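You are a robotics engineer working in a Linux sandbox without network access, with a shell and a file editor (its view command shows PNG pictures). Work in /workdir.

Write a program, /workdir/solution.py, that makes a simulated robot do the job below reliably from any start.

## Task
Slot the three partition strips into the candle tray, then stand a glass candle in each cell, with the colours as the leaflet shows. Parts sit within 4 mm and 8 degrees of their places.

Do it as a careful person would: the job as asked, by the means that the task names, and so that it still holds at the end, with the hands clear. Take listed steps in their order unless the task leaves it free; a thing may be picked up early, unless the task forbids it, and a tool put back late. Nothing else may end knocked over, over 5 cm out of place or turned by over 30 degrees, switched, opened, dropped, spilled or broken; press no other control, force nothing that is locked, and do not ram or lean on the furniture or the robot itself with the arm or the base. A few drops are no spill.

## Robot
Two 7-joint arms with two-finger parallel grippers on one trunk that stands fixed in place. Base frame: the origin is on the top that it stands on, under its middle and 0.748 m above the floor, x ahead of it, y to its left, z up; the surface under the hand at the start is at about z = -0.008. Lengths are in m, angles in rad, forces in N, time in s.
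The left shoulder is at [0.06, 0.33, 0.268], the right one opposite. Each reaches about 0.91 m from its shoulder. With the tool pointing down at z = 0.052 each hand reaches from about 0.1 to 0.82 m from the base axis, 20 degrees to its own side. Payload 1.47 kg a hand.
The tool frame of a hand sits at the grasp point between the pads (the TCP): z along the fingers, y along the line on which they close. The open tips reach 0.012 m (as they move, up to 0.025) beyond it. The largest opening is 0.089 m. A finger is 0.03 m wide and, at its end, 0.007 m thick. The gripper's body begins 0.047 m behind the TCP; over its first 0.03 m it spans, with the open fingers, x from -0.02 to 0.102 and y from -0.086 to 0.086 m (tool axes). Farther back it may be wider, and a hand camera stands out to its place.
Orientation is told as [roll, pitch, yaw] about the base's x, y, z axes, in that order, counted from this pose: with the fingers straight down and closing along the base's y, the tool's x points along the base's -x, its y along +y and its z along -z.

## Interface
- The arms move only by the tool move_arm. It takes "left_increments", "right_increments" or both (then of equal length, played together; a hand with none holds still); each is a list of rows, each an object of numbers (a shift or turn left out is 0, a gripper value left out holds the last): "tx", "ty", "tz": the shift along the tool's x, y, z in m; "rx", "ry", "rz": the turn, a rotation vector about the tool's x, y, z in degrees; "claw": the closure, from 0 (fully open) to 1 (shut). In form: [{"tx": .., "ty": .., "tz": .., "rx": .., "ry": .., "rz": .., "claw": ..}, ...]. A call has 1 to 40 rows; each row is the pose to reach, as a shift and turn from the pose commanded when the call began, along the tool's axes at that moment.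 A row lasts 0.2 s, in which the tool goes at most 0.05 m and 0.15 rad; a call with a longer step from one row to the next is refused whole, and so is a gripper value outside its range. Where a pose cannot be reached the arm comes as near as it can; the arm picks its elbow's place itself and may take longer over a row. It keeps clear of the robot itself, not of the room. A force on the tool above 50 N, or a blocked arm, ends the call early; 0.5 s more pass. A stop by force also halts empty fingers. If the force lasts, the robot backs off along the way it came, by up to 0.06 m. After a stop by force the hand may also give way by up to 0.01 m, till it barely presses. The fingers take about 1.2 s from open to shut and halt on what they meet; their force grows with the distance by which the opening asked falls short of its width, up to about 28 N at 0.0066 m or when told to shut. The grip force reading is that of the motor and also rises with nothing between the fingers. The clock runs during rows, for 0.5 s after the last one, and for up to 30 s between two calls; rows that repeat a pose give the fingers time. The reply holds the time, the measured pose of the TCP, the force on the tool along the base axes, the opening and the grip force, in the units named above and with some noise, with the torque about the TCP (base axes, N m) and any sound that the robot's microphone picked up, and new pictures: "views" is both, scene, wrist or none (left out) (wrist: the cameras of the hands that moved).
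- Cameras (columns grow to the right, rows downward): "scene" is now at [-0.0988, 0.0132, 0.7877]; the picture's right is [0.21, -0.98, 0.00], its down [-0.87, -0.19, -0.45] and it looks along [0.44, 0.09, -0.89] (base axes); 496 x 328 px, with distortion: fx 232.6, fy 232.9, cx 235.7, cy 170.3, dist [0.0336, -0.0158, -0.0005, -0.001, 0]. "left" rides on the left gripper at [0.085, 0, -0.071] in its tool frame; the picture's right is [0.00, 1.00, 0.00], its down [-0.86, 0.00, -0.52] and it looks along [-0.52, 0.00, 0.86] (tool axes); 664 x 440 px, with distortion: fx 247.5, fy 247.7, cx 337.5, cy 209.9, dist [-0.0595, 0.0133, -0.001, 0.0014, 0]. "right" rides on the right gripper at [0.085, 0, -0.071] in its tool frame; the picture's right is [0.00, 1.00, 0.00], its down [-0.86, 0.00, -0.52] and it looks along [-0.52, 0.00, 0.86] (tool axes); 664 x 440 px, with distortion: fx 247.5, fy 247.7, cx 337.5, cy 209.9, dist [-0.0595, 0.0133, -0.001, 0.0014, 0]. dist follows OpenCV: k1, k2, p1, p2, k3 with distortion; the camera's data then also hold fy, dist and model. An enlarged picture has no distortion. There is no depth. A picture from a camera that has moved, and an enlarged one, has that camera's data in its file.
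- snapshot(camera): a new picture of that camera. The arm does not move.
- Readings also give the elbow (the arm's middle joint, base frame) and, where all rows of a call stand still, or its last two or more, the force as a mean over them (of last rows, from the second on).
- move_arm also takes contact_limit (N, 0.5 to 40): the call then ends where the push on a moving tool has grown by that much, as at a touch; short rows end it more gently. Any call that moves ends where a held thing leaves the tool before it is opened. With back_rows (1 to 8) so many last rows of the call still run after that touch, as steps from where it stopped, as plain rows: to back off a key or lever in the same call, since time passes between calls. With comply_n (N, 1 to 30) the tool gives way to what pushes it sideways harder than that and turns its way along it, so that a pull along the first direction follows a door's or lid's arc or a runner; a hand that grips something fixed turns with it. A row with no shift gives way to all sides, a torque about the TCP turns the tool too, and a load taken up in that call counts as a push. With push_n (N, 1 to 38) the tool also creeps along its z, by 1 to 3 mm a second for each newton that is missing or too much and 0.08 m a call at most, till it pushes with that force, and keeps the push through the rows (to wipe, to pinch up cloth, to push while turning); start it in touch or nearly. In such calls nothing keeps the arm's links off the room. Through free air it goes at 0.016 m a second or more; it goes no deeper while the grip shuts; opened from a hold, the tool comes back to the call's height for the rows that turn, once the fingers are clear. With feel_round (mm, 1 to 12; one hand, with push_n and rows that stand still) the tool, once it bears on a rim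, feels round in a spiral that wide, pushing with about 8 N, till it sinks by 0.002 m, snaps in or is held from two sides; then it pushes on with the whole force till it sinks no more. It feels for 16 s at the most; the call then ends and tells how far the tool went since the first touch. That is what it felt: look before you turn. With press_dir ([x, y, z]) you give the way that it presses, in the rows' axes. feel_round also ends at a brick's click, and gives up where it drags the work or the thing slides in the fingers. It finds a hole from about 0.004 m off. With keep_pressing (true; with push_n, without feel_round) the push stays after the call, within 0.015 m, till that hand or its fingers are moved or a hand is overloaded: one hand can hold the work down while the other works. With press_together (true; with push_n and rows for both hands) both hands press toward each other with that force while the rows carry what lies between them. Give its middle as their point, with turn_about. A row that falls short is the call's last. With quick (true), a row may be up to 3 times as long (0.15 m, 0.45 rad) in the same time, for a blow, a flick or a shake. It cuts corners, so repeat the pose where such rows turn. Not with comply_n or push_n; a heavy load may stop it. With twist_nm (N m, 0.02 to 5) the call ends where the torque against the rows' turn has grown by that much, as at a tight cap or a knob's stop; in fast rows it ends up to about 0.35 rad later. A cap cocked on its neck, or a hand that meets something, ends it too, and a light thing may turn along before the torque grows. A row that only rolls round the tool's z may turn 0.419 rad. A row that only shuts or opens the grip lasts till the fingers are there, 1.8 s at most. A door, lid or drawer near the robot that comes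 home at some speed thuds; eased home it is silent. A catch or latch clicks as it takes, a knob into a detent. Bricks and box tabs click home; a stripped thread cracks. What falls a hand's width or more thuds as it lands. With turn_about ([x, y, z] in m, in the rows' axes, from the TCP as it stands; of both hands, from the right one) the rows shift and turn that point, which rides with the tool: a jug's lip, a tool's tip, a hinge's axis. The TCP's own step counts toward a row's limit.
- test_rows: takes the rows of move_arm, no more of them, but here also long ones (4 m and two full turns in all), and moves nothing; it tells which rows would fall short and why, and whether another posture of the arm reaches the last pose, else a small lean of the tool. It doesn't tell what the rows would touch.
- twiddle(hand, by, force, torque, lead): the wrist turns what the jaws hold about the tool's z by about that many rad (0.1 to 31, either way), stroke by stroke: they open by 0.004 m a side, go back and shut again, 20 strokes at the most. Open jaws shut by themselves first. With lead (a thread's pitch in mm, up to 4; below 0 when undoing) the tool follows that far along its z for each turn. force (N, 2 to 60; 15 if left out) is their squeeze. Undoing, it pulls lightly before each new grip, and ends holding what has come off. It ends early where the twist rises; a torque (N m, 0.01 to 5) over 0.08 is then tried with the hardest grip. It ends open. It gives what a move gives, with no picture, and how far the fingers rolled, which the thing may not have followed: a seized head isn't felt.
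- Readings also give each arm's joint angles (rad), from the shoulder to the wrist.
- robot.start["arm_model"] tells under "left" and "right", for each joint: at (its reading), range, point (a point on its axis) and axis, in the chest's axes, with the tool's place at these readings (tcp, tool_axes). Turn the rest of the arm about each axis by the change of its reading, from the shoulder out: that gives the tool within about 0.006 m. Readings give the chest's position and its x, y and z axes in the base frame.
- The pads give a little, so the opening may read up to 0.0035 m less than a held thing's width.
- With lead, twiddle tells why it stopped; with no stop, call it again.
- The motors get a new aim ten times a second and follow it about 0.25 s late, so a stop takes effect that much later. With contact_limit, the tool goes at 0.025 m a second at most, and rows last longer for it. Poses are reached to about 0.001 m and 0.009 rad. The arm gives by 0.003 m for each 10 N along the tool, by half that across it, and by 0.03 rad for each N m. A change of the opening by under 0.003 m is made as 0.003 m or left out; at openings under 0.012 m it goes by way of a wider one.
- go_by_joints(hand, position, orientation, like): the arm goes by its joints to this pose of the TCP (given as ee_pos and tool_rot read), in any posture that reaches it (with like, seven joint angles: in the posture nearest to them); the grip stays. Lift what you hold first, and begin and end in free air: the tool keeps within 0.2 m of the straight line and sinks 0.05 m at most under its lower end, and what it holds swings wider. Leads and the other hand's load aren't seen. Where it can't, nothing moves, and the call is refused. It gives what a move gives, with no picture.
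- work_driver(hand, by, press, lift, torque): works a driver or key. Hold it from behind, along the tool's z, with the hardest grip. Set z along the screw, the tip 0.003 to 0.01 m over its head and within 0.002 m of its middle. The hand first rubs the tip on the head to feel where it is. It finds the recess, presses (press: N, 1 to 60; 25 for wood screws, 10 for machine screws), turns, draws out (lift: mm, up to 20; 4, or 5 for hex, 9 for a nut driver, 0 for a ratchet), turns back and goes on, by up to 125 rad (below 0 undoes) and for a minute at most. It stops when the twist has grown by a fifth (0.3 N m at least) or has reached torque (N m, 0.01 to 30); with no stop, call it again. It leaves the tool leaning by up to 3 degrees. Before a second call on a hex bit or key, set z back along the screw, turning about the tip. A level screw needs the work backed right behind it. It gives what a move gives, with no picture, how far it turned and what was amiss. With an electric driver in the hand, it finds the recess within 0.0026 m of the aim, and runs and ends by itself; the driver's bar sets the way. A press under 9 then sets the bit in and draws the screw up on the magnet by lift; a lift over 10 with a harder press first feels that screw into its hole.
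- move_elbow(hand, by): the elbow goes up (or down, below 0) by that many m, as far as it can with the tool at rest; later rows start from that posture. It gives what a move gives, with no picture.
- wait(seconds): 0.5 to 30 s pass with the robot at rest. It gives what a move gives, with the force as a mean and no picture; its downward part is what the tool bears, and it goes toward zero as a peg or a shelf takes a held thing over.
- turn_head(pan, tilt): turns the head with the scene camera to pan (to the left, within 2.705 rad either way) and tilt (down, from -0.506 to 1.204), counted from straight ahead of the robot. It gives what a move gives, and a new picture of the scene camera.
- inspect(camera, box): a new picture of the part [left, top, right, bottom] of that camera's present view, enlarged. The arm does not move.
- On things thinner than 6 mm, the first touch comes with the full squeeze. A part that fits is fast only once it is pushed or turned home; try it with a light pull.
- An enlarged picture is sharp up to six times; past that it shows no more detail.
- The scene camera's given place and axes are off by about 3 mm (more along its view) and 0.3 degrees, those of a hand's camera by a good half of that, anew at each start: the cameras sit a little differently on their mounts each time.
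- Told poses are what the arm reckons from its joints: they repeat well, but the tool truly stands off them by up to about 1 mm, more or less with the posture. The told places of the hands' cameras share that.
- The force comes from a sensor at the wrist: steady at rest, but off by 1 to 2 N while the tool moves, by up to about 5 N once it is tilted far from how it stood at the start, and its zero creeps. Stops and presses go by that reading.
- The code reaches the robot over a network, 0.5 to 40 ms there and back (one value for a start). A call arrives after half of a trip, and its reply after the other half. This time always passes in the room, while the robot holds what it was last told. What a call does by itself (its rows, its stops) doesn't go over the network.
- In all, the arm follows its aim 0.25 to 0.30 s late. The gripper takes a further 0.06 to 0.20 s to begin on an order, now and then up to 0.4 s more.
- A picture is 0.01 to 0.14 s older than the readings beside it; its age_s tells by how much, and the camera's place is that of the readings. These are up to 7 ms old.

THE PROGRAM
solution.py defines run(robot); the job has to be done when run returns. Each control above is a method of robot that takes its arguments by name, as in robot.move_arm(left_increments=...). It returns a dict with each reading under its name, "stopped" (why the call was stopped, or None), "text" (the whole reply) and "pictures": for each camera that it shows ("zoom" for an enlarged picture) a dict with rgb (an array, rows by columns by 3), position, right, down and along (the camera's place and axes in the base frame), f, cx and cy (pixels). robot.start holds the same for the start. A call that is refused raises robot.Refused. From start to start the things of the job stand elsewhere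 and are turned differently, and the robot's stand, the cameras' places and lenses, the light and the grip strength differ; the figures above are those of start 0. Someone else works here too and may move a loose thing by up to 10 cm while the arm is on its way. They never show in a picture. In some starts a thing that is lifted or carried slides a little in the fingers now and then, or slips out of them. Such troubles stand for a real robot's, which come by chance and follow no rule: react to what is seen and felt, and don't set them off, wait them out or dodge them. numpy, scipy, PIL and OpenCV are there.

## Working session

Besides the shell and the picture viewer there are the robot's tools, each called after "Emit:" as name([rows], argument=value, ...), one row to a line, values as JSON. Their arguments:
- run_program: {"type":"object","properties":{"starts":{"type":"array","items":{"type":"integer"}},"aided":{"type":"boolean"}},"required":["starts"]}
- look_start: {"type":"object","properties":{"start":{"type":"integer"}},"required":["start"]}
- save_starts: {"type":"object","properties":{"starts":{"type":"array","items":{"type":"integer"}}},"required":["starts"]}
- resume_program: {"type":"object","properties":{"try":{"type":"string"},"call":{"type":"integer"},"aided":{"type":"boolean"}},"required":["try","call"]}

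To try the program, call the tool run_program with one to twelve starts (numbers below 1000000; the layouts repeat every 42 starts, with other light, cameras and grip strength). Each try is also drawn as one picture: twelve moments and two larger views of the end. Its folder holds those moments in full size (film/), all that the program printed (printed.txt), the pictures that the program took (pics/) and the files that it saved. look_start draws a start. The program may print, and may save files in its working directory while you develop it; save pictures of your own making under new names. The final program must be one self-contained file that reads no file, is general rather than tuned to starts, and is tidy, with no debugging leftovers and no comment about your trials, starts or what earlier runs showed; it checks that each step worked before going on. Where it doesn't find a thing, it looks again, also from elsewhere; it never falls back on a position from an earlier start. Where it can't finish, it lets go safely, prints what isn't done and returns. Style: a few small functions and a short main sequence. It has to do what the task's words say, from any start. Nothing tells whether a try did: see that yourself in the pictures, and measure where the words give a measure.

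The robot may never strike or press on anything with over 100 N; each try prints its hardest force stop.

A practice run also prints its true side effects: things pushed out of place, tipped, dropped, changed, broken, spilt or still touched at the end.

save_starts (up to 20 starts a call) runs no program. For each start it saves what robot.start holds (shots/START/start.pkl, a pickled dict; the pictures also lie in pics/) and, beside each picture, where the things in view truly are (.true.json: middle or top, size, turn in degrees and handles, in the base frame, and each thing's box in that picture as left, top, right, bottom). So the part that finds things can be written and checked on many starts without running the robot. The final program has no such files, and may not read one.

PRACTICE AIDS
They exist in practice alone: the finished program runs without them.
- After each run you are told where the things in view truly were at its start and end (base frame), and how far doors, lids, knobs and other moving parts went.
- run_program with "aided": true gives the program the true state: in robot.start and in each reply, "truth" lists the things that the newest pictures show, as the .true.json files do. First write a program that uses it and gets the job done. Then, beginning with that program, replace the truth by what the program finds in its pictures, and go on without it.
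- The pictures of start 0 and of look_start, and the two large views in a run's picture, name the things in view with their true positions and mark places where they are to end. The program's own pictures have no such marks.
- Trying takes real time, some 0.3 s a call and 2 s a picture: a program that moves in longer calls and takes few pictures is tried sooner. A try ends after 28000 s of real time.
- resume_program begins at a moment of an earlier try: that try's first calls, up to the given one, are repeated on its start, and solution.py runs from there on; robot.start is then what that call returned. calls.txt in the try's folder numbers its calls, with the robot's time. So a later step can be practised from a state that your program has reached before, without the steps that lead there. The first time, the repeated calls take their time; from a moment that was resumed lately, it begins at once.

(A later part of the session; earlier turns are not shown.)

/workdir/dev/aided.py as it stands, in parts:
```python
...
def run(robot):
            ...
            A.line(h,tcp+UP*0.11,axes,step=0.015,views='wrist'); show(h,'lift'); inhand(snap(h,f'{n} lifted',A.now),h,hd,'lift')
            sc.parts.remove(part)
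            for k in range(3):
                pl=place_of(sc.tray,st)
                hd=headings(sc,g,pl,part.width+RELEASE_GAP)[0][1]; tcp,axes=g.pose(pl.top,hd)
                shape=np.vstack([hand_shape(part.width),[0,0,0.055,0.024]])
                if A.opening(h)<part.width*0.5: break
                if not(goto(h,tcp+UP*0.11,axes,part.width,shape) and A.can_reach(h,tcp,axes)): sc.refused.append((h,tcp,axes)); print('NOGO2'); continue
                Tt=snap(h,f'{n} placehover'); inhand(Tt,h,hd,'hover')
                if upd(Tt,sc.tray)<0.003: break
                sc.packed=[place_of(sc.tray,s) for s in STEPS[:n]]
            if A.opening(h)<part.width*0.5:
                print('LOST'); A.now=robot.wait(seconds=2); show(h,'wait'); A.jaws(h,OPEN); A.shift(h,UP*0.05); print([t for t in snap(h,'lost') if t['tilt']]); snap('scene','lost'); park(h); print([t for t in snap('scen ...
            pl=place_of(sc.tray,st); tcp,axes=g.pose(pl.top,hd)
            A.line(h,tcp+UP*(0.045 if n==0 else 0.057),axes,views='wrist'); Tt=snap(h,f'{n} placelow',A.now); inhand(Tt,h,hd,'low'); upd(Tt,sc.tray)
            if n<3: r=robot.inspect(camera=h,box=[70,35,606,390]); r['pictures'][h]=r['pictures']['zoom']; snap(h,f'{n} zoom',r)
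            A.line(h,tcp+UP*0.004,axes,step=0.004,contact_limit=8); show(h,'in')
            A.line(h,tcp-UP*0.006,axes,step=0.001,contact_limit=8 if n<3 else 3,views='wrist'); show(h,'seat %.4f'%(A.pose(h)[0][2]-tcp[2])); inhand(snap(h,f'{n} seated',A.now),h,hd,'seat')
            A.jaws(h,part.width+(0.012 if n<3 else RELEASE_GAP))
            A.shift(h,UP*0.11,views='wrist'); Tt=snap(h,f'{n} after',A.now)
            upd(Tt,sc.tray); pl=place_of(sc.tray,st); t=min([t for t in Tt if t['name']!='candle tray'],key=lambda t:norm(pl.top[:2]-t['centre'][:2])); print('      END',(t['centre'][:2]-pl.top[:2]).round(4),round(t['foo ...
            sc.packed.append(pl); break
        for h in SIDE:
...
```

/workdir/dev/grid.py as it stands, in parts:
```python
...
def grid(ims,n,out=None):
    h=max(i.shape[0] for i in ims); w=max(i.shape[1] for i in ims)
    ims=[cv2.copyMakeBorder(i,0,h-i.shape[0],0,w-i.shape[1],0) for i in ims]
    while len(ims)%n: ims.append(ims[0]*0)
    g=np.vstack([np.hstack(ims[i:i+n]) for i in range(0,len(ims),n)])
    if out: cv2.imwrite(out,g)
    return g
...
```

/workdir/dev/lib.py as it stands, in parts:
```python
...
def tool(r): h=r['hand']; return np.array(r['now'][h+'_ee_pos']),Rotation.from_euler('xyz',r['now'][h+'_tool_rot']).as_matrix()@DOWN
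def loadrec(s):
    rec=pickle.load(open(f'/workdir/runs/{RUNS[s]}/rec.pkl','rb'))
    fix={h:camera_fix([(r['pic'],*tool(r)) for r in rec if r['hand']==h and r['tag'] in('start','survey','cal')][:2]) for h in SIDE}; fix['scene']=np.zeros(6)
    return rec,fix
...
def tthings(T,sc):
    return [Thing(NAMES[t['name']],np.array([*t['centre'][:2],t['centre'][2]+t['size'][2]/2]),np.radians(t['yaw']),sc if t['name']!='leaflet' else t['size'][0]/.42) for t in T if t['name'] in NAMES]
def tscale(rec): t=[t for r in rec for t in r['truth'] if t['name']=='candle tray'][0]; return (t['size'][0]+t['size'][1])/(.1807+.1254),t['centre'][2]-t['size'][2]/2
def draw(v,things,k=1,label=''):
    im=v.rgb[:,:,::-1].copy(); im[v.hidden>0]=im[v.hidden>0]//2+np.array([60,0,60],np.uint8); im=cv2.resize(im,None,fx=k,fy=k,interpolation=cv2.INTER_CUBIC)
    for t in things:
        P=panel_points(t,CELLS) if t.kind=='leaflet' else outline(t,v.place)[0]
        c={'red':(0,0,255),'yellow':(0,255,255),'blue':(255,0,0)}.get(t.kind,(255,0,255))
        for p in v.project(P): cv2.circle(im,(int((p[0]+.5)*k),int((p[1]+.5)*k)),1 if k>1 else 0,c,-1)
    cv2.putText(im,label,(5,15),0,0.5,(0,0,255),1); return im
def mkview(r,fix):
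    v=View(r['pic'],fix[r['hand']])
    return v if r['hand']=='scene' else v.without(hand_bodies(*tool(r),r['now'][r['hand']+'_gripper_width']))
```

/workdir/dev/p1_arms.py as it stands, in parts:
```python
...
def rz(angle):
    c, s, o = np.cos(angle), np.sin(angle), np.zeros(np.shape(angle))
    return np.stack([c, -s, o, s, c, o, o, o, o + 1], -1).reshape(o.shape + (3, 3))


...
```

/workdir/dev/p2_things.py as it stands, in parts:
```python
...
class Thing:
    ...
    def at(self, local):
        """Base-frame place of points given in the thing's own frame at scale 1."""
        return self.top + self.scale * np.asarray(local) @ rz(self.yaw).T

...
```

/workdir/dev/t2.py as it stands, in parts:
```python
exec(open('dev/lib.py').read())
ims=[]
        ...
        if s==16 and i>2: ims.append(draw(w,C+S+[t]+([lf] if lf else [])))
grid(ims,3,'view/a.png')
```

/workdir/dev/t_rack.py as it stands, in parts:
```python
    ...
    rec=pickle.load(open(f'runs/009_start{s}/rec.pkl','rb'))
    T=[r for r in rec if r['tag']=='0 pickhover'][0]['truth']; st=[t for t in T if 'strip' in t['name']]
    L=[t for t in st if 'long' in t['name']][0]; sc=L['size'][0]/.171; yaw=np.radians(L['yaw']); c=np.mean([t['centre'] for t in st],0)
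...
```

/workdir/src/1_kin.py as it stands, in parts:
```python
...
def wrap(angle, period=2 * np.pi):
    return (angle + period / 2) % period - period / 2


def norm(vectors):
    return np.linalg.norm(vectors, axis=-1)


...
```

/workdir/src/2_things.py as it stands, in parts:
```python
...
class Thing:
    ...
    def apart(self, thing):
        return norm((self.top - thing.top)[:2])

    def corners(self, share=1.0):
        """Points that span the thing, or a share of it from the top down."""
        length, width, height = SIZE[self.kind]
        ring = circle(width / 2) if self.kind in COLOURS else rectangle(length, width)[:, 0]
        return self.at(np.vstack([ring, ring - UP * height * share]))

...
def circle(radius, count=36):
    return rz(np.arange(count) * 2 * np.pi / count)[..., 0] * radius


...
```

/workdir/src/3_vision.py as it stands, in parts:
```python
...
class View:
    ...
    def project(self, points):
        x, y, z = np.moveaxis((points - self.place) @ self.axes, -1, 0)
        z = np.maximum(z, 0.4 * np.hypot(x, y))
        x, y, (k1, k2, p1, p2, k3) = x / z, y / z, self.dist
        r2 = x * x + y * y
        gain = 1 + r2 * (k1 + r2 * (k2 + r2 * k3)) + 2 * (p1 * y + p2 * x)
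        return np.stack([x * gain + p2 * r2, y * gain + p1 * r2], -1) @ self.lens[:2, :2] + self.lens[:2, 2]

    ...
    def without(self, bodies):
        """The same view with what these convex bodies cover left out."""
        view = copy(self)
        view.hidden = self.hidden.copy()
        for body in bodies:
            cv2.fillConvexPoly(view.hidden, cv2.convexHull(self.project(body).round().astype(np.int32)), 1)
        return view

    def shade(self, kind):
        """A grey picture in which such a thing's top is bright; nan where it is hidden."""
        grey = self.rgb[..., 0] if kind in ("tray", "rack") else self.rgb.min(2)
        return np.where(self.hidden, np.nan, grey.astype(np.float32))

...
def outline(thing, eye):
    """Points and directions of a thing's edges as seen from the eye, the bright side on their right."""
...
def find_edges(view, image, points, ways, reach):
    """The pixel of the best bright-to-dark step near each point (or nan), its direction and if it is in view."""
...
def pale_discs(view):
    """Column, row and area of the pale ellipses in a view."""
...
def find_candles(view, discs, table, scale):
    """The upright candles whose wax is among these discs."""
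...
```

```bash
cd /workdir && cat > dev/t3.py <<'E'
exec(open('dev/lib.py').read())
rng=np.random.default_rng(0); ims=[]; ST={}
def jit(t): return replace(t,top=t.top+np.r_[rng.normal(0,.0015,2),0],yaw=t.yaw+rng.normal(0,.01))
for s in [0,1,3,8,12,15,16,18]:
    rec,fix=loadrec(s); sc,table=tscale(rec); last=None
    for r in rec[9:]:
        if r['tag'].split()[-1] not in('placehover','placelow','after','pickhover','picklow'): continue
        n,tag=r['tag'].split(); n=int(n); v=mkview(r,fix); TT=tthings(r['truth'],sc); tcp,ax=tool(r)
        part=min([t for t in TT if t.kind not in('tray','leaflet')],key=lambda t:norm((t.top-tcp)*[1,1,.2]))
        if tag.startswith('pick'):
            T=part; T.top[2]=table+sc*(SIZE[T.kind][2]+(.006 if n<3 else 0)); w=v
            if n<3: m,t=fit(jit(T),v)
            else:
                C=[c for c in find_candles(v,pale_discs(v),table,sc) if c.apart(T)<.01]
                if not C: print(s,r['tag'],'no candle'); ims.append(draw(v,[T],1,f'{s} {r["tag"]}')); continue
                m,t=fit(C[0],v,growth=.03)
        else:
            T=[t for t in TT if t.kind=='tray']
            if not T: continue
            T=T[0]; T.top[2]=table+sc*.0383
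            w=v.without([t.corners(.5) for t in TT if t.kind=='red']+([part.corners()] if tag!='after' else []))
            m,t=fit(jit(T),w,rise=.001)
        d=(t.top-T.top)@ax*1000; key=(tag,'strip' if n<3 else 'candle')
        rel=(t.top-last.top)@ax*1000 if tag.endswith('low') else d*0
        ST.setdefault(key,[]).append([*d,*rel,np.degrees(wrap(t.yaw-(last if tag.endswith('low') else T).yaw,np.pi)),t.scale/sc*100-100,m]); last=t
        if m<.08 or norm(d[:2])>2.2 or norm(rel[:2])>.8: print(s,r['tag'],round(m,2),np.array(fit.info),d,rel); ims.append(draw(w,[t],1,f'{s} {r["tag"]}'))
for k,a in ST.items(): print(k,'\n  ',np.mean(a,0),'\n  ',np.std(a,0))
grid(ims[:9],3,'view/a.png')
E
python3 dev/t3.py
```

```text
0 1 picklow 0.05 [0.6 1.  7. ] [-0.54  0.84  0.  ] [ 0.11  0.01 -0.  ]
0 2 picklow 0.03 [0.58 1.   6.  ] [0.05 1.22 0.  ] [-0.13  0.38  0.  ]
0 3 placelow 0.01 [ 0.41  0.68 20.  ] [ 3.04 -0.82  0.  ] [ 3.77 -0.83 -0.22]
0 4 picklow no candle
0 4 placelow 0.06 [ 0.43  0.62 19.  ] [-0.12  0.27  0.19] [ 0.12  0.05 -0.02]
0 5 pickhover -0.05 [0.5  1.   6.04] [0.19 0.87 0.  ] [0. 0. 0.]
0 5 picklow 0.17 [ 0.72  1.   11.43] [ 0.36 -0.08 -0.  ] [ 0.17 -0.96 -0.  ]
0 5 placelow 0.08 [ 0.34  0.38 20.  ] [0.49 0.11 0.79] [-0.22 -0.1  -0.25]
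0 6 pickhover 0.01 [0.56 1.   9.36] [-0.09 -0.21 -0.  ] [-0. -0. -0.]
0 7 pickhover no candle
0 7 picklow no candle
0 7 placehover 0.06 [ 0.34  0.43 23.  ] [-0.47 -0.14  0.09] [-0. -0.  0.]
0 7 placelow 0.04 [ 0.29  0.35 17.  ] [-0.11  0.03  0.23] [0.36 0.18 0.14]
0 8 pickhover no candle
0 8 picklow 0.09 [0.64 1.   9.06] [-0.03  0.08  0.  ] [144.86 112.4  -30.76]
0 8 placelow 0.05 [ 0.36  0.49 23.  ] [-0.19  0.63 -0.27] [ 0.17  0.06 -0.31]
0 8 after 0.04 [ 0.32  0.42 21.  ] [-0.4   0.53  0.04] [-0.  0.  0.]
1 0 placelow 0.07 [0.47 0.68 5.  ] [-3.95  0.5   0.56] [-4.39  0.23 -0.11]
1 1 pickhover -0.11 [0.44 1.   5.  ] [-0.21  0.09 -0.05] [-0.  0. -0.]
1 1 picklow -0.15 [0.4 1.  5. ] [-0.    0.02 -0.  ] [ 0.21 -0.07  0.05]
1 1 placehover -0.03 [ 0.46  0.87 40.  ] [-0.21  0.49  1.38] [-0.  0.  0.]
1 1 after 0.01 [ 0.51  0.89 41.  ] [-0.74  0.18  1.17] [-0.  0.  0.]
1 3 placehover -0.01 [ 0.39  0.69 33.  ] [-0.88  0.18  1.33] [-0.  0.  0.]
1 3 placelow 0.05 [ 0.44  0.67 39.  ] [-0.69  0.02  1.44] [ 0.19 -0.16  0.12]
1 4 placelow 0.02 [ 0.29  0.41 18.  ] [1.5  0.07 0.11] [ 0.25  0.05 -0.43]
1 4 after 0.08 [ 0.35  0.41 20.  ] [1.64 0.21 0.23] [0. 0. 0.]
1 5 pickhover 0.03 [0.58 1.   8.98] [ 1.07  0.42 -0.  ] [ 0.  0. -0.]
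1 5 picklow no candle
1 5 placehover -0.02 [ 0.29  0.49 25.  ] [0.42 0.5  1.  ] [0. 0. 0.]
1 5 placelow 0.0 [ 0.29  0.44 21.  ] [0.34 0.43 1.08] [-0.08 -0.07  0.09]
1 5 after 0.03 [ 0.39  0.6  35.  ] [0.39 0.1  1.48] [0. 0. 0.]
1 6 pickhover no candle
1 6 picklow 0.09 [0.64 1.   9.9 ] [1.   0.16 0.  ] [ 34.45 345.54 -30.53]
1 6 placehover 0.02 [ 0.39  0.62 27.  ] [-0.46  0.52  1.46] [-0.  0.  0.]
1 6 placelow -0.02 [ 0.32  0.57 20.  ] [-0.28  0.41  1.07] [ 0.17 -0.11 -0.39]
1 6 after -0.02 [ 0.36  0.65 25.  ] [-0.23  0.07  1.4 ] [-0.  0.  0.]
1 7 picklow no candle
1 7 placehover -0.06 [ 0.22  0.43 10.  ] [0.31 0.76 1.44] [0. 0. 0.]
1 7 placelow -0.05 [ 0.18  0.33 13.  ] [0.05 0.69 0.84] [-0.26 -0.07 -0.6 ]
1 7 after -0.04 [ 0.23  0.41 11.  ] [0.18 0.69 1.11] [0. 0. 0.]
1 8 pickhover no candle
1 8 picklow no candle
1 8 placehover -0.03 [ 0.19  0.3  11.  ] [-0.14 -0.07  1.36] [-0. -0.  0.]
1 8 placelow -0.1 [0.08 0.21 3.  ] [-0.19 -0.35  1.09] [-0.05 -0.29 -0.27]
1 8 after -0.03 [0.2  0.31 8.  ] [0.67 0.08 1.43] [0. 0. 0.]
3 0 pickhover -0.0 [ 0.55  1.   10.  ] [ 0.56 -0.45 -0.  ] [ 0. -0. -0.]
3 0 picklow 0.05 [0.6 1.  7. ] [ 0.9 -0.4 -0. ] [ 0.34  0.05 -0.  ]
3 0 placehover -0.07 [ 0.41  0.84 23.  ] [ 0.21 -0.33  0.98] [ 0. -0.  0.]
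3 0 placelow -0.02 [ 0.39  0.71 14.  ] [-0.14 -0.21  0.71] [-0.34  0.12 -0.28]
3 0 after -0.06 [ 0.41  0.84 20.  ] [ 0.33 -0.03  1.12] [ 0. -0.  0.]
3 1 pickhover -0.11 [ 0.44  1.   10.  ] [ 0.65 -0.11  0.  ] [ 0. -0.  0.]
3 1 picklow -0.09 [0.46 1.   5.  ] [ 0.2  -0.39 -0.  ] [-0.46 -0.28  0.  ]
3 1 placehover 0.07 [ 0.61  0.98 41.  ] [ 0.34 -0.59  1.  ] [ 0. -0.  0.]
3 1 placelow -0.06 [ 0.45  0.91 39.  ] [ 0.16 -0.31  0.75] [-0.18  0.29 -0.25]
3 1 after -0.03 [ 0.52  1.   35.  ] [ 0.48 -0.25  1.08] [ 0. -0.  0.]
3 2 pickhover -0.15 [0.4 1.  9. ] [0.51 0.46 0.  ] [0. 0. 0.]
3 2 picklow -1.0 [0.58 1.   2.  ] [1.22 0.2  0.  ] [ 0.71 -0.26  0.  ]
3 2 placehover -0.08 [ 0.45  0.97 36.  ] [-0.28  0.38  1.  ] [-0.  0.  0.]
3 2 placelow 0.02 [ 0.53  0.91 47.  ] [-0.53  0.37  0.91] [-0.25 -0.01 -0.09]
3 2 after 0.02 [ 0.57  1.   28.  ] [-0.83  0.22  0.92] [-0.  0.  0.]
3 3 pickhover no candle
3 3 picklow no candle
3 3 pickhover -0.11 [0.44 1.   6.9 ] [ 0.78 -0.18 -0.  ] [ 0. -0. -0.]
3 3 pickhover no candle
3 3 picklow no candle
3 3 placehover -0.12 [ 0.32  0.76 22.  ] [0.36 0.1  1.36] [0. 0. 0.]
3 3 placelow -0.18 [ 0.21  0.66 12.  ] [0.12 0.07 0.67] [-0.24 -0.03 -0.69]
3 3 after -0.11 [ 0.43  0.98 37.  ] [0.46 0.07 1.22] [0. 0. 0.]
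3 4 placehover -0.09 [ 0.23  0.5  14.  ] [0.23 0.57 0.86] [0. 0. 0.]
3 4 placelow -0.07 [ 0.2   0.41 15.  ] [0.47 0.32 0.87] [ 0.24 -0.25  0.01]
3 4 after -0.09 [ 0.34  0.74 31.  ] [0.53 0.28 0.81] [0. 0. 0.]
3 5 placehover 0.04 [ 0.37  0.53 31.  ] [ 0.64 -2.4  -1.91] [ 0. -0. -0.]
3 5 placelow 0.02 [ 0.31  0.44 19.  ] [ 1.13 -2.51 -1.81] [ 0.48 -0.1   0.1 ]
3 5 after 0.09 [ 0.52  0.74 31.  ] [ 0.67 -2.38 -1.79] [ 0. -0. -0.]
3 6 pickhover 0.01 [0.56 1.   7.46] [ 0.82 -0.1  -0.  ] [ 0. -0. -0.]
3 6 placehover -0.08 [ 0.28  0.61 21.  ] [ 0.36 -1.03  0.87] [ 0. -0.  0.]
3 6 placelow -0.03 [ 0.31  0.53 23.  ] [ 0.34 -0.79  0.74] [-0.02  0.24 -0.14]
3 6 after -0.05 [ 0.34  0.68 19.  ] [ 0.29 -0.85  0.87] [ 0. -0.  0.]
3 7 placelow 0.07 [ 0.33  0.38 22.  ] [-0.38 -0.97  1.19] [ 0.11 -0.04 -0.17]
3 8 pickhover 0.01 [0.56 1.   6.99] [ 0.25 -0.03  0.  ] [ 0. -0.  0.]
3 8 placehover -0.05 [ 0.26  0.48 20.  ] [ 2.46  3.3  -0.02] [ 0.  0. -0.]
3 8 placelow -0.04 [ 0.26  0.47 19.  ] [ 1.13  1.68 -0.2 ] [-1.33 -1.62 -0.16]
3 8 after -0.07 [ 0.23  0.47 19.  ] [2.36 2.92 0.02] [0. 0. 0.]
8 0 placehover 0.06 [0.52 0.82 4.  ] [-4.37  0.49  0.11] [-0.  0.  0.]
8 0 placelow 0.18 [ 0.59  0.71 23.  ] [ 0.5   0.2  -0.24] [ 4.87 -0.3  -0.35]
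8 3 after 0.07 [ 0.53  0.79 45.  ] [-0.29 -0.55 -0.03] [-0. -0. -0.]
8 4 picklow no candle
8 4 placelow 0.05 [ 0.43  0.64 34.  ] [-0.61 -0.81  0.41] [-0.19  0.02 -0.46]
8 5 picklow 0.2 [ 0.75  1.   13.12] [ 0.97 -0.01 -0.25] [ 0.89  0.02 -0.23]
8 5 placehover 0.04 [ 0.34  0.46 24.  ] [-0.2  -0.48  0.86] [-0. -0.  0.]
8 5 placelow 0.02 [ 0.27  0.37 18.  ] [-0.29 -0.49  1.09] [-0.1  -0.    0.24]
8 5 after 0.02 [ 0.29  0.39 18.  ] [-0.23 -0.6   0.79] [-0. -0.  0.]
8 6 picklow -0.02 [0.53 1.   8.44] [ 0.34 -0.49 -0.  ] [0.72 0.19 0.  ]
8 7 pickhover -0.05 [0.5  1.   8.05] [1.37 0.09 0.  ] [0. 0. 0.]
8 7 picklow no candle
8 7 placelow 0.02 [ 0.32  0.48 15.  ] [-0.49 -1.    0.32] [ 0.42 -0.19 -0.31]
8 8 picklow no candle
8 8 placehover -0.05 [0.17 0.31 7.  ] [ 0.12 -0.89  0.29] [ 0. -0.  0.]
8 8 placelow -0.03 [0.14 0.19 4.  ] [ 0.13 -1.01 -0.31] [ 0.01 -0.12 -0.6 ]
8 8 after -0.05 [0.17 0.29 9.  ] [-0.08 -0.75  0.22] [-0. -0.  0.]
12 1 picklow 0.22 [0.77 1.   4.  ] [-2.98 -0.65  0.  ] [-2.21  0.58  0.  ]
12 2 pickhover -1.0 [0.58 1.   2.  ] [0.6  0.28 0.  ] [0. 0. 0.]
12 2 placelow 0.26 [ 0.77  0.91 67.  ] [ 0.29 -0.02 -0.07] [ 0.74  0.4  -0.06]
12 3 pickhover no candle
12 3 picklow no candle
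12 4 picklow no candle
12 5 pickhover no candle
12 5 picklow no candle
12 5 placelow 0.05 [0.36 0.48 3.  ] [ 0.65 -0.4   0.28] [-0.14  0.5  -0.11]
12 6 pickhover no candle
12 6 picklow no candle
12 6 placelow 0.07 [ 0.37  0.48 31.  ] [0.19 0.03 0.61] [0.05 0.31 0.03]
12 7 placelow -0.05 [ 0.26  0.49 19.  ] [ 0.16 -0.48 -0.28] [ 0.32 -0.08 -0.25]
12 7 after 0.03 [ 0.34  0.48 25.  ] [ 0.14 -0.46 -0.05] [ 0. -0. -0.]
12 8 placehover -0.01 [ 0.2   0.28 11.  ] [ 0.22 -0.55  0.67] [ 0. -0.  0.]
12 8 placelow -1.0 [0.12 0.19 1.  ] [-1.12  0.64  0.28] [-1.34  1.19 -0.39]
12 8 after -0.02 [0.19 0.27 7.  ] [ 0.02 -0.3   0.3 ] [ 0. -0.  0.]
15 0 pickhover -0.07 [0.48 1.   9.  ] [-0.11 -0.23  0.  ] [-0. -0.  0.]
15 0 picklow -1.0 [0.58 1.   2.  ] [-0.01 -0.12  0.  ] [0.1  0.11 0.  ]
15 0 placehover 0.07 [ 0.54  0.84 32.  ] [ 0.3  -0.26  0.6 ] [ 0. -0.  0.]
15 0 after 0.06 [ 0.54  0.85 25.  ] [ 0.57 -0.25  0.67] [ 0. -0.  0.]
15 1 pickhover -0.08 [0.47 1.   5.  ] [ 1.58 -0.63 -0.41] [ 0. -0. -0.]
16 4 pickhover no candle
16 4 picklow no candle
16 4 placehover 0.06 [ 0.44  0.64 37.  ] [-0.29 -0.41  0.72] [-0. -0.  0.]
16 4 placelow 0.08 [ 0.42  0.57 36.  ] [-0.43 -0.3   0.83] [-0.14  0.12  0.11]
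16 4 after 0.06 [ 0.46  0.67 36.  ] [-0.16 -0.57  0.74] [-0. -0.  0.]
16 5 pickhover no candle
16 5 picklow no candle
16 5 placehover 0.03 [ 0.38  0.57 20.  ] [-0.01 -0.02  0.61] [-0. -0.  0.]
16 5 placelow -0.03 [ 0.29  0.52 18.  ] [-0.33 -0.1   0.33] [-0.33 -0.07 -0.28]
16 6 picklow no candle
16 6 placelow 0.06 [ 0.41  0.57 35.  ] [-0.29 -0.04  0.56] [-422.84  289.19   31.9 ]
16 7 pickhover no candle
16 7 picklow no candle
16 7 placehover 0.07 [ 0.4   0.52 35.  ] [-0.23 -0.08  0.48] [-0. -0.  0.]
16 7 placelow 0.05 [ 0.37  0.51 26.  ] [-0.43 -0.19  0.5 ] [-0.19 -0.11  0.02]
16 8 placehover 0.01 [ 0.21  0.26 14.  ] [ 0.32 -0.61  0.82] [ 0. -0.  0.]
16 8 placelow -1.0 [0.09 0.14 0.  ] [-1.75  1.11  0.68] [-2.07  1.73 -0.14]
16 8 after -0.05 [0.11 0.16 3.  ] [ 0.24 -0.42  0.19] [ 0. -0.  0.]
18 0 picklow 0.05 [0.6 1.  5. ] [ 0.05 -0.14  0.  ] [0.12 0.04 0.  ]
18 0 placehover 0.05 [ 0.52  0.83 22.  ] [-0.75 -0.27  1.38] [-0. -0.  0.]
18 0 placelow 0.06 [ 0.47  0.7  24.  ] [-0.34 -0.42  1.04] [ 0.41 -0.15 -0.34]
18 0 after 0.03 [ 0.51  0.84 26.  ] [-0.55 -0.35  1.3 ] [-0. -0.  0.]
18 1 picklow -0.15 [0.4 1.  5. ] [ 0.28 -0.65  0.  ] [ 0.21  0.04 -0.  ]
18 1 placehover 0.07 [ 0.61  0.98 50.  ] [-0.06 -0.69  1.47] [-0. -0.  0.]
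18 1 placelow 0.03 [ 0.53  0.91 45.  ] [ 0.15 -0.73  1.33] [ 0.22 -0.04 -0.14]
18 1 after 0.06 [ 0.61  1.   51.  ] [ 0.13 -0.33  1.5 ] [ 0. -0.  0.]
18 2 pickhover 0.03 [0.58 1.   7.  ] [-0.2  -0.29  0.  ] [-0. -0.  0.]
18 2 picklow -0.05 [0.5 1.  5. ] [-0.43 -0.06  0.  ] [-0.23  0.23 -0.  ]
18 2 placehover 0.08 [ 0.62  0.97 45.  ] [ 0.58 -1.6   2.47] [ 0. -0.  0.]
18 2 placelow -0.01 [ 0.49  0.9  38.  ] [ 0.79 -1.28  2.12] [ 0.21  0.32 -0.34]
18 2 after -0.07 [ 0.48  1.   41.  ] [-0.07 -0.72  1.49] [-0. -0.  0.]
18 3 pickhover no candle
18 3 picklow no candle
18 3 placehover -0.08 [ 0.34  0.74 21.  ] [-0.76  0.17  2.21] [-0.  0.  0.]
18 3 placelow -0.07 [ 0.32  0.64 18.  ] [-0.71 -0.22  2.12] [ 0.05 -0.38 -0.09]
18 3 after -0.07 [ 0.44  0.93 37.  ] [-0.75 -0.36  2.27] [-0. -0.  0.]
18 4 pickhover 0.06 [ 0.61  1.   10.2 ] [ 0.42 -0.18 -0.11] [ 0. -0. -0.]
18 4 placehover 0.0 [ 0.29  0.46 16.  ] [ 0.39 -0.93  1.25] [ 0. -0.  0.]
18 4 placelow -0.02 [ 0.24  0.4  14.  ] [ 0.42 -1.12  0.96] [ 0.04 -0.19 -0.29]
18 4 after 0.02 [ 0.28  0.39 14.  ] [ 0.62 -1.    0.89] [ 0. -0.  0.]
18 5 pickhover no candle
18 5 picklow no candle
18 5 placehover -0.06 [ 0.28  0.56 17.  ] [-0.01 -0.89  0.99] [-0. -0.  0.]
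18 5 placelow -0.06 [ 0.26  0.5  15.  ] [-0.2  -0.81  0.95] [-0.19  0.08 -0.03]
18 5 after -0.04 [ 0.33  0.61 19.  ] [ 0.16 -0.72  0.76] [ 0. -0.  0.]
18 6 pickhover -0.08 [0.47 1.   5.81] [ 1.12 -0.04  0.  ] [ 0. -0.  0.]
18 6 picklow no candle
18 6 placehover 0.04 [ 0.42  0.65 23.  ] [ 0.55 -0.05  1.6 ] [ 0. -0.  0.]
18 6 placelow 0.07 [ 0.42  0.58 26.  ] [ 0.68 -0.18  1.32] [ 0.14 -0.13 -0.28]
18 6 after -0.0 [ 0.4   0.69 23.  ] [ 0.83 -0.29  1.79] [ 0. -0.  0.]
18 7 picklow no candle
18 7 placehover -0.04 [ 0.22  0.39 12.  ] [ 0.55 -0.5   1.12] [ 0. -0.  0.]
18 7 placelow 0.01 [ 0.23  0.3  13.  ] [ 0.75 -0.78  1.39] [ 0.21 -0.28  0.27]
18 7 after -0.07 [ 0.2   0.39 11.  ] [ 0.6  -0.58  1.26] [ 0. -0.  0.]
18 8 pickhover 0.06 [0.61 1.   7.37] [ 0.6  -0.74 -0.  ] [ 0. -0. -0.]
18 8 picklow no candle
18 8 placehover -0.07 [ 0.22  0.45 13.  ] [-0.22 -0.65  0.09] [-0. -0.  0.]
18 8 placelow -0.06 [ 0.23  0.44 20.  ] [-0.56 -0.42  0.41] [-0.35  0.23  0.32]
18 8 after -0.05 [ 0.25  0.48 19.  ] [3.1  2.66 0.  ] [0. 0. 0.]
('pickhover', 'strip') 
   [ 0.09 -0.04 -0.02  0.    0.    0.    0.02  0.    0.16] 
   [0.53 0.62 0.08 0.   0.   0.   0.3  0.   0.31]
('picklow', 'strip') 
   [-0.09  0.1  -0.01 -0.19  0.14  0.01  0.05  0.    0.04] 
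   [0.83 0.61 0.07 0.54 0.21 0.02 0.14 0.   0.34]
('placehover', 'strip') 
   [-0.22 -0.26  0.65  0.    0.    0.    0.03  0.    0.17] 
   [0.93 0.62 0.62 0.   0.   0.   0.21 0.   0.12]
('placelow', 'strip') 
   [-0.19 -0.18  0.51  0.04  0.09 -0.14  0.01  0.    0.14] 
   [0.87 0.55 0.55 1.36 0.22 0.19 0.05 0.   0.1 ]
('after', 'strip') 
   [-0.03 -0.22  0.68  0.    0.    0.    0.03  0.    0.17] 
   [0.46 0.4  0.49 0.   0.   0.   0.17 0.   0.14]
('pickhover', 'candle') 
   [ 0.38 -0.12 -0.01  0.    0.    0.    5.94  0.16  0.14] 
   [ 0.47  0.58  0.03  0.    0.    0.   54.37  1.38  0.12]
('picklow', 'candle') 
   [ 0.54 -0.14 -0.04  8.73 21.74 -2.94  1.64 -1.01  0.17] 
   [ 0.45  0.44  0.08 31.3  76.25  8.99  5.06  0.61  0.08]
('placehover', 'candle') 
   [ 0.06 -0.17  0.69  0.    0.    0.    0.06  0.    0.05] 
   [0.65 0.83 0.65 0.   0.   0.   0.23 0.   0.09]
('placelow', 'candle') 
   [  0.05  -0.19   0.52 -10.07   6.87   0.6   -0.25   0.    -0.03] 
   [ 0.79  0.7   0.64 64.47 44.09  4.89  1.53  0.    0.23]
('after', 'candle') 
   [ 0.19 -0.16  0.67  0.    0.    0.    0.04  0.    0.05] 
   [0.79 0.86 0.66 0.   0.   0.   0.26 0.   0.09]
```

```bash
cd /workdir && cat > dev/t4.py <<'E'
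exec(open('dev/lib.py').read())
ims=[]
for s,tg in [(3,'3 after'),(18,'2 after'),(1,'1 placehover'),(12,'5 pickhover'),(18,'5 picklow'),(0,'7 pickhover')]:
    rec,fix=loadrec(s); sc,table=tscale(rec); r=[r for r in rec if r['tag']==tg][-1]
    v=mkview(r,fix); TT=tthings(r['truth'],sc); tcp,ax=tool(r)
    T=min([t for t in TT if (t.kind=='red' if 'pick' in tg else t.kind=='tray')],key=lambda t:norm((t.top-tcp)*[1,1,.2]))
    m,t=fit(T,v,rise=.001,growth=.03*('pick' in tg)); P,W=outline(t,v.place); e,a,iv=find_edges(v,v.shade(t.kind),t.at(P),W@rz(t.yaw).T,2)
    k=3 if t.kind=='tray' else 6
    im=draw(v,[t],k)
    for p in e[np.isfinite(e[:,0])]: cv2.circle(im,(int((p[0]+.5)*k),int((p[1]+.5)*k)),1,(0,255,0),-1)
    c=(v.project(t.top)*k).astype(int); im=cv2.copyMakeBorder(im,400,400,400,400,0); ims.append(im[c[1]+80:c[1]+700,c[0]+60:c[0]+740])
grid(ims,3,'view/a.png')
E
python3 dev/t4.py
```

```text
(no output)
```

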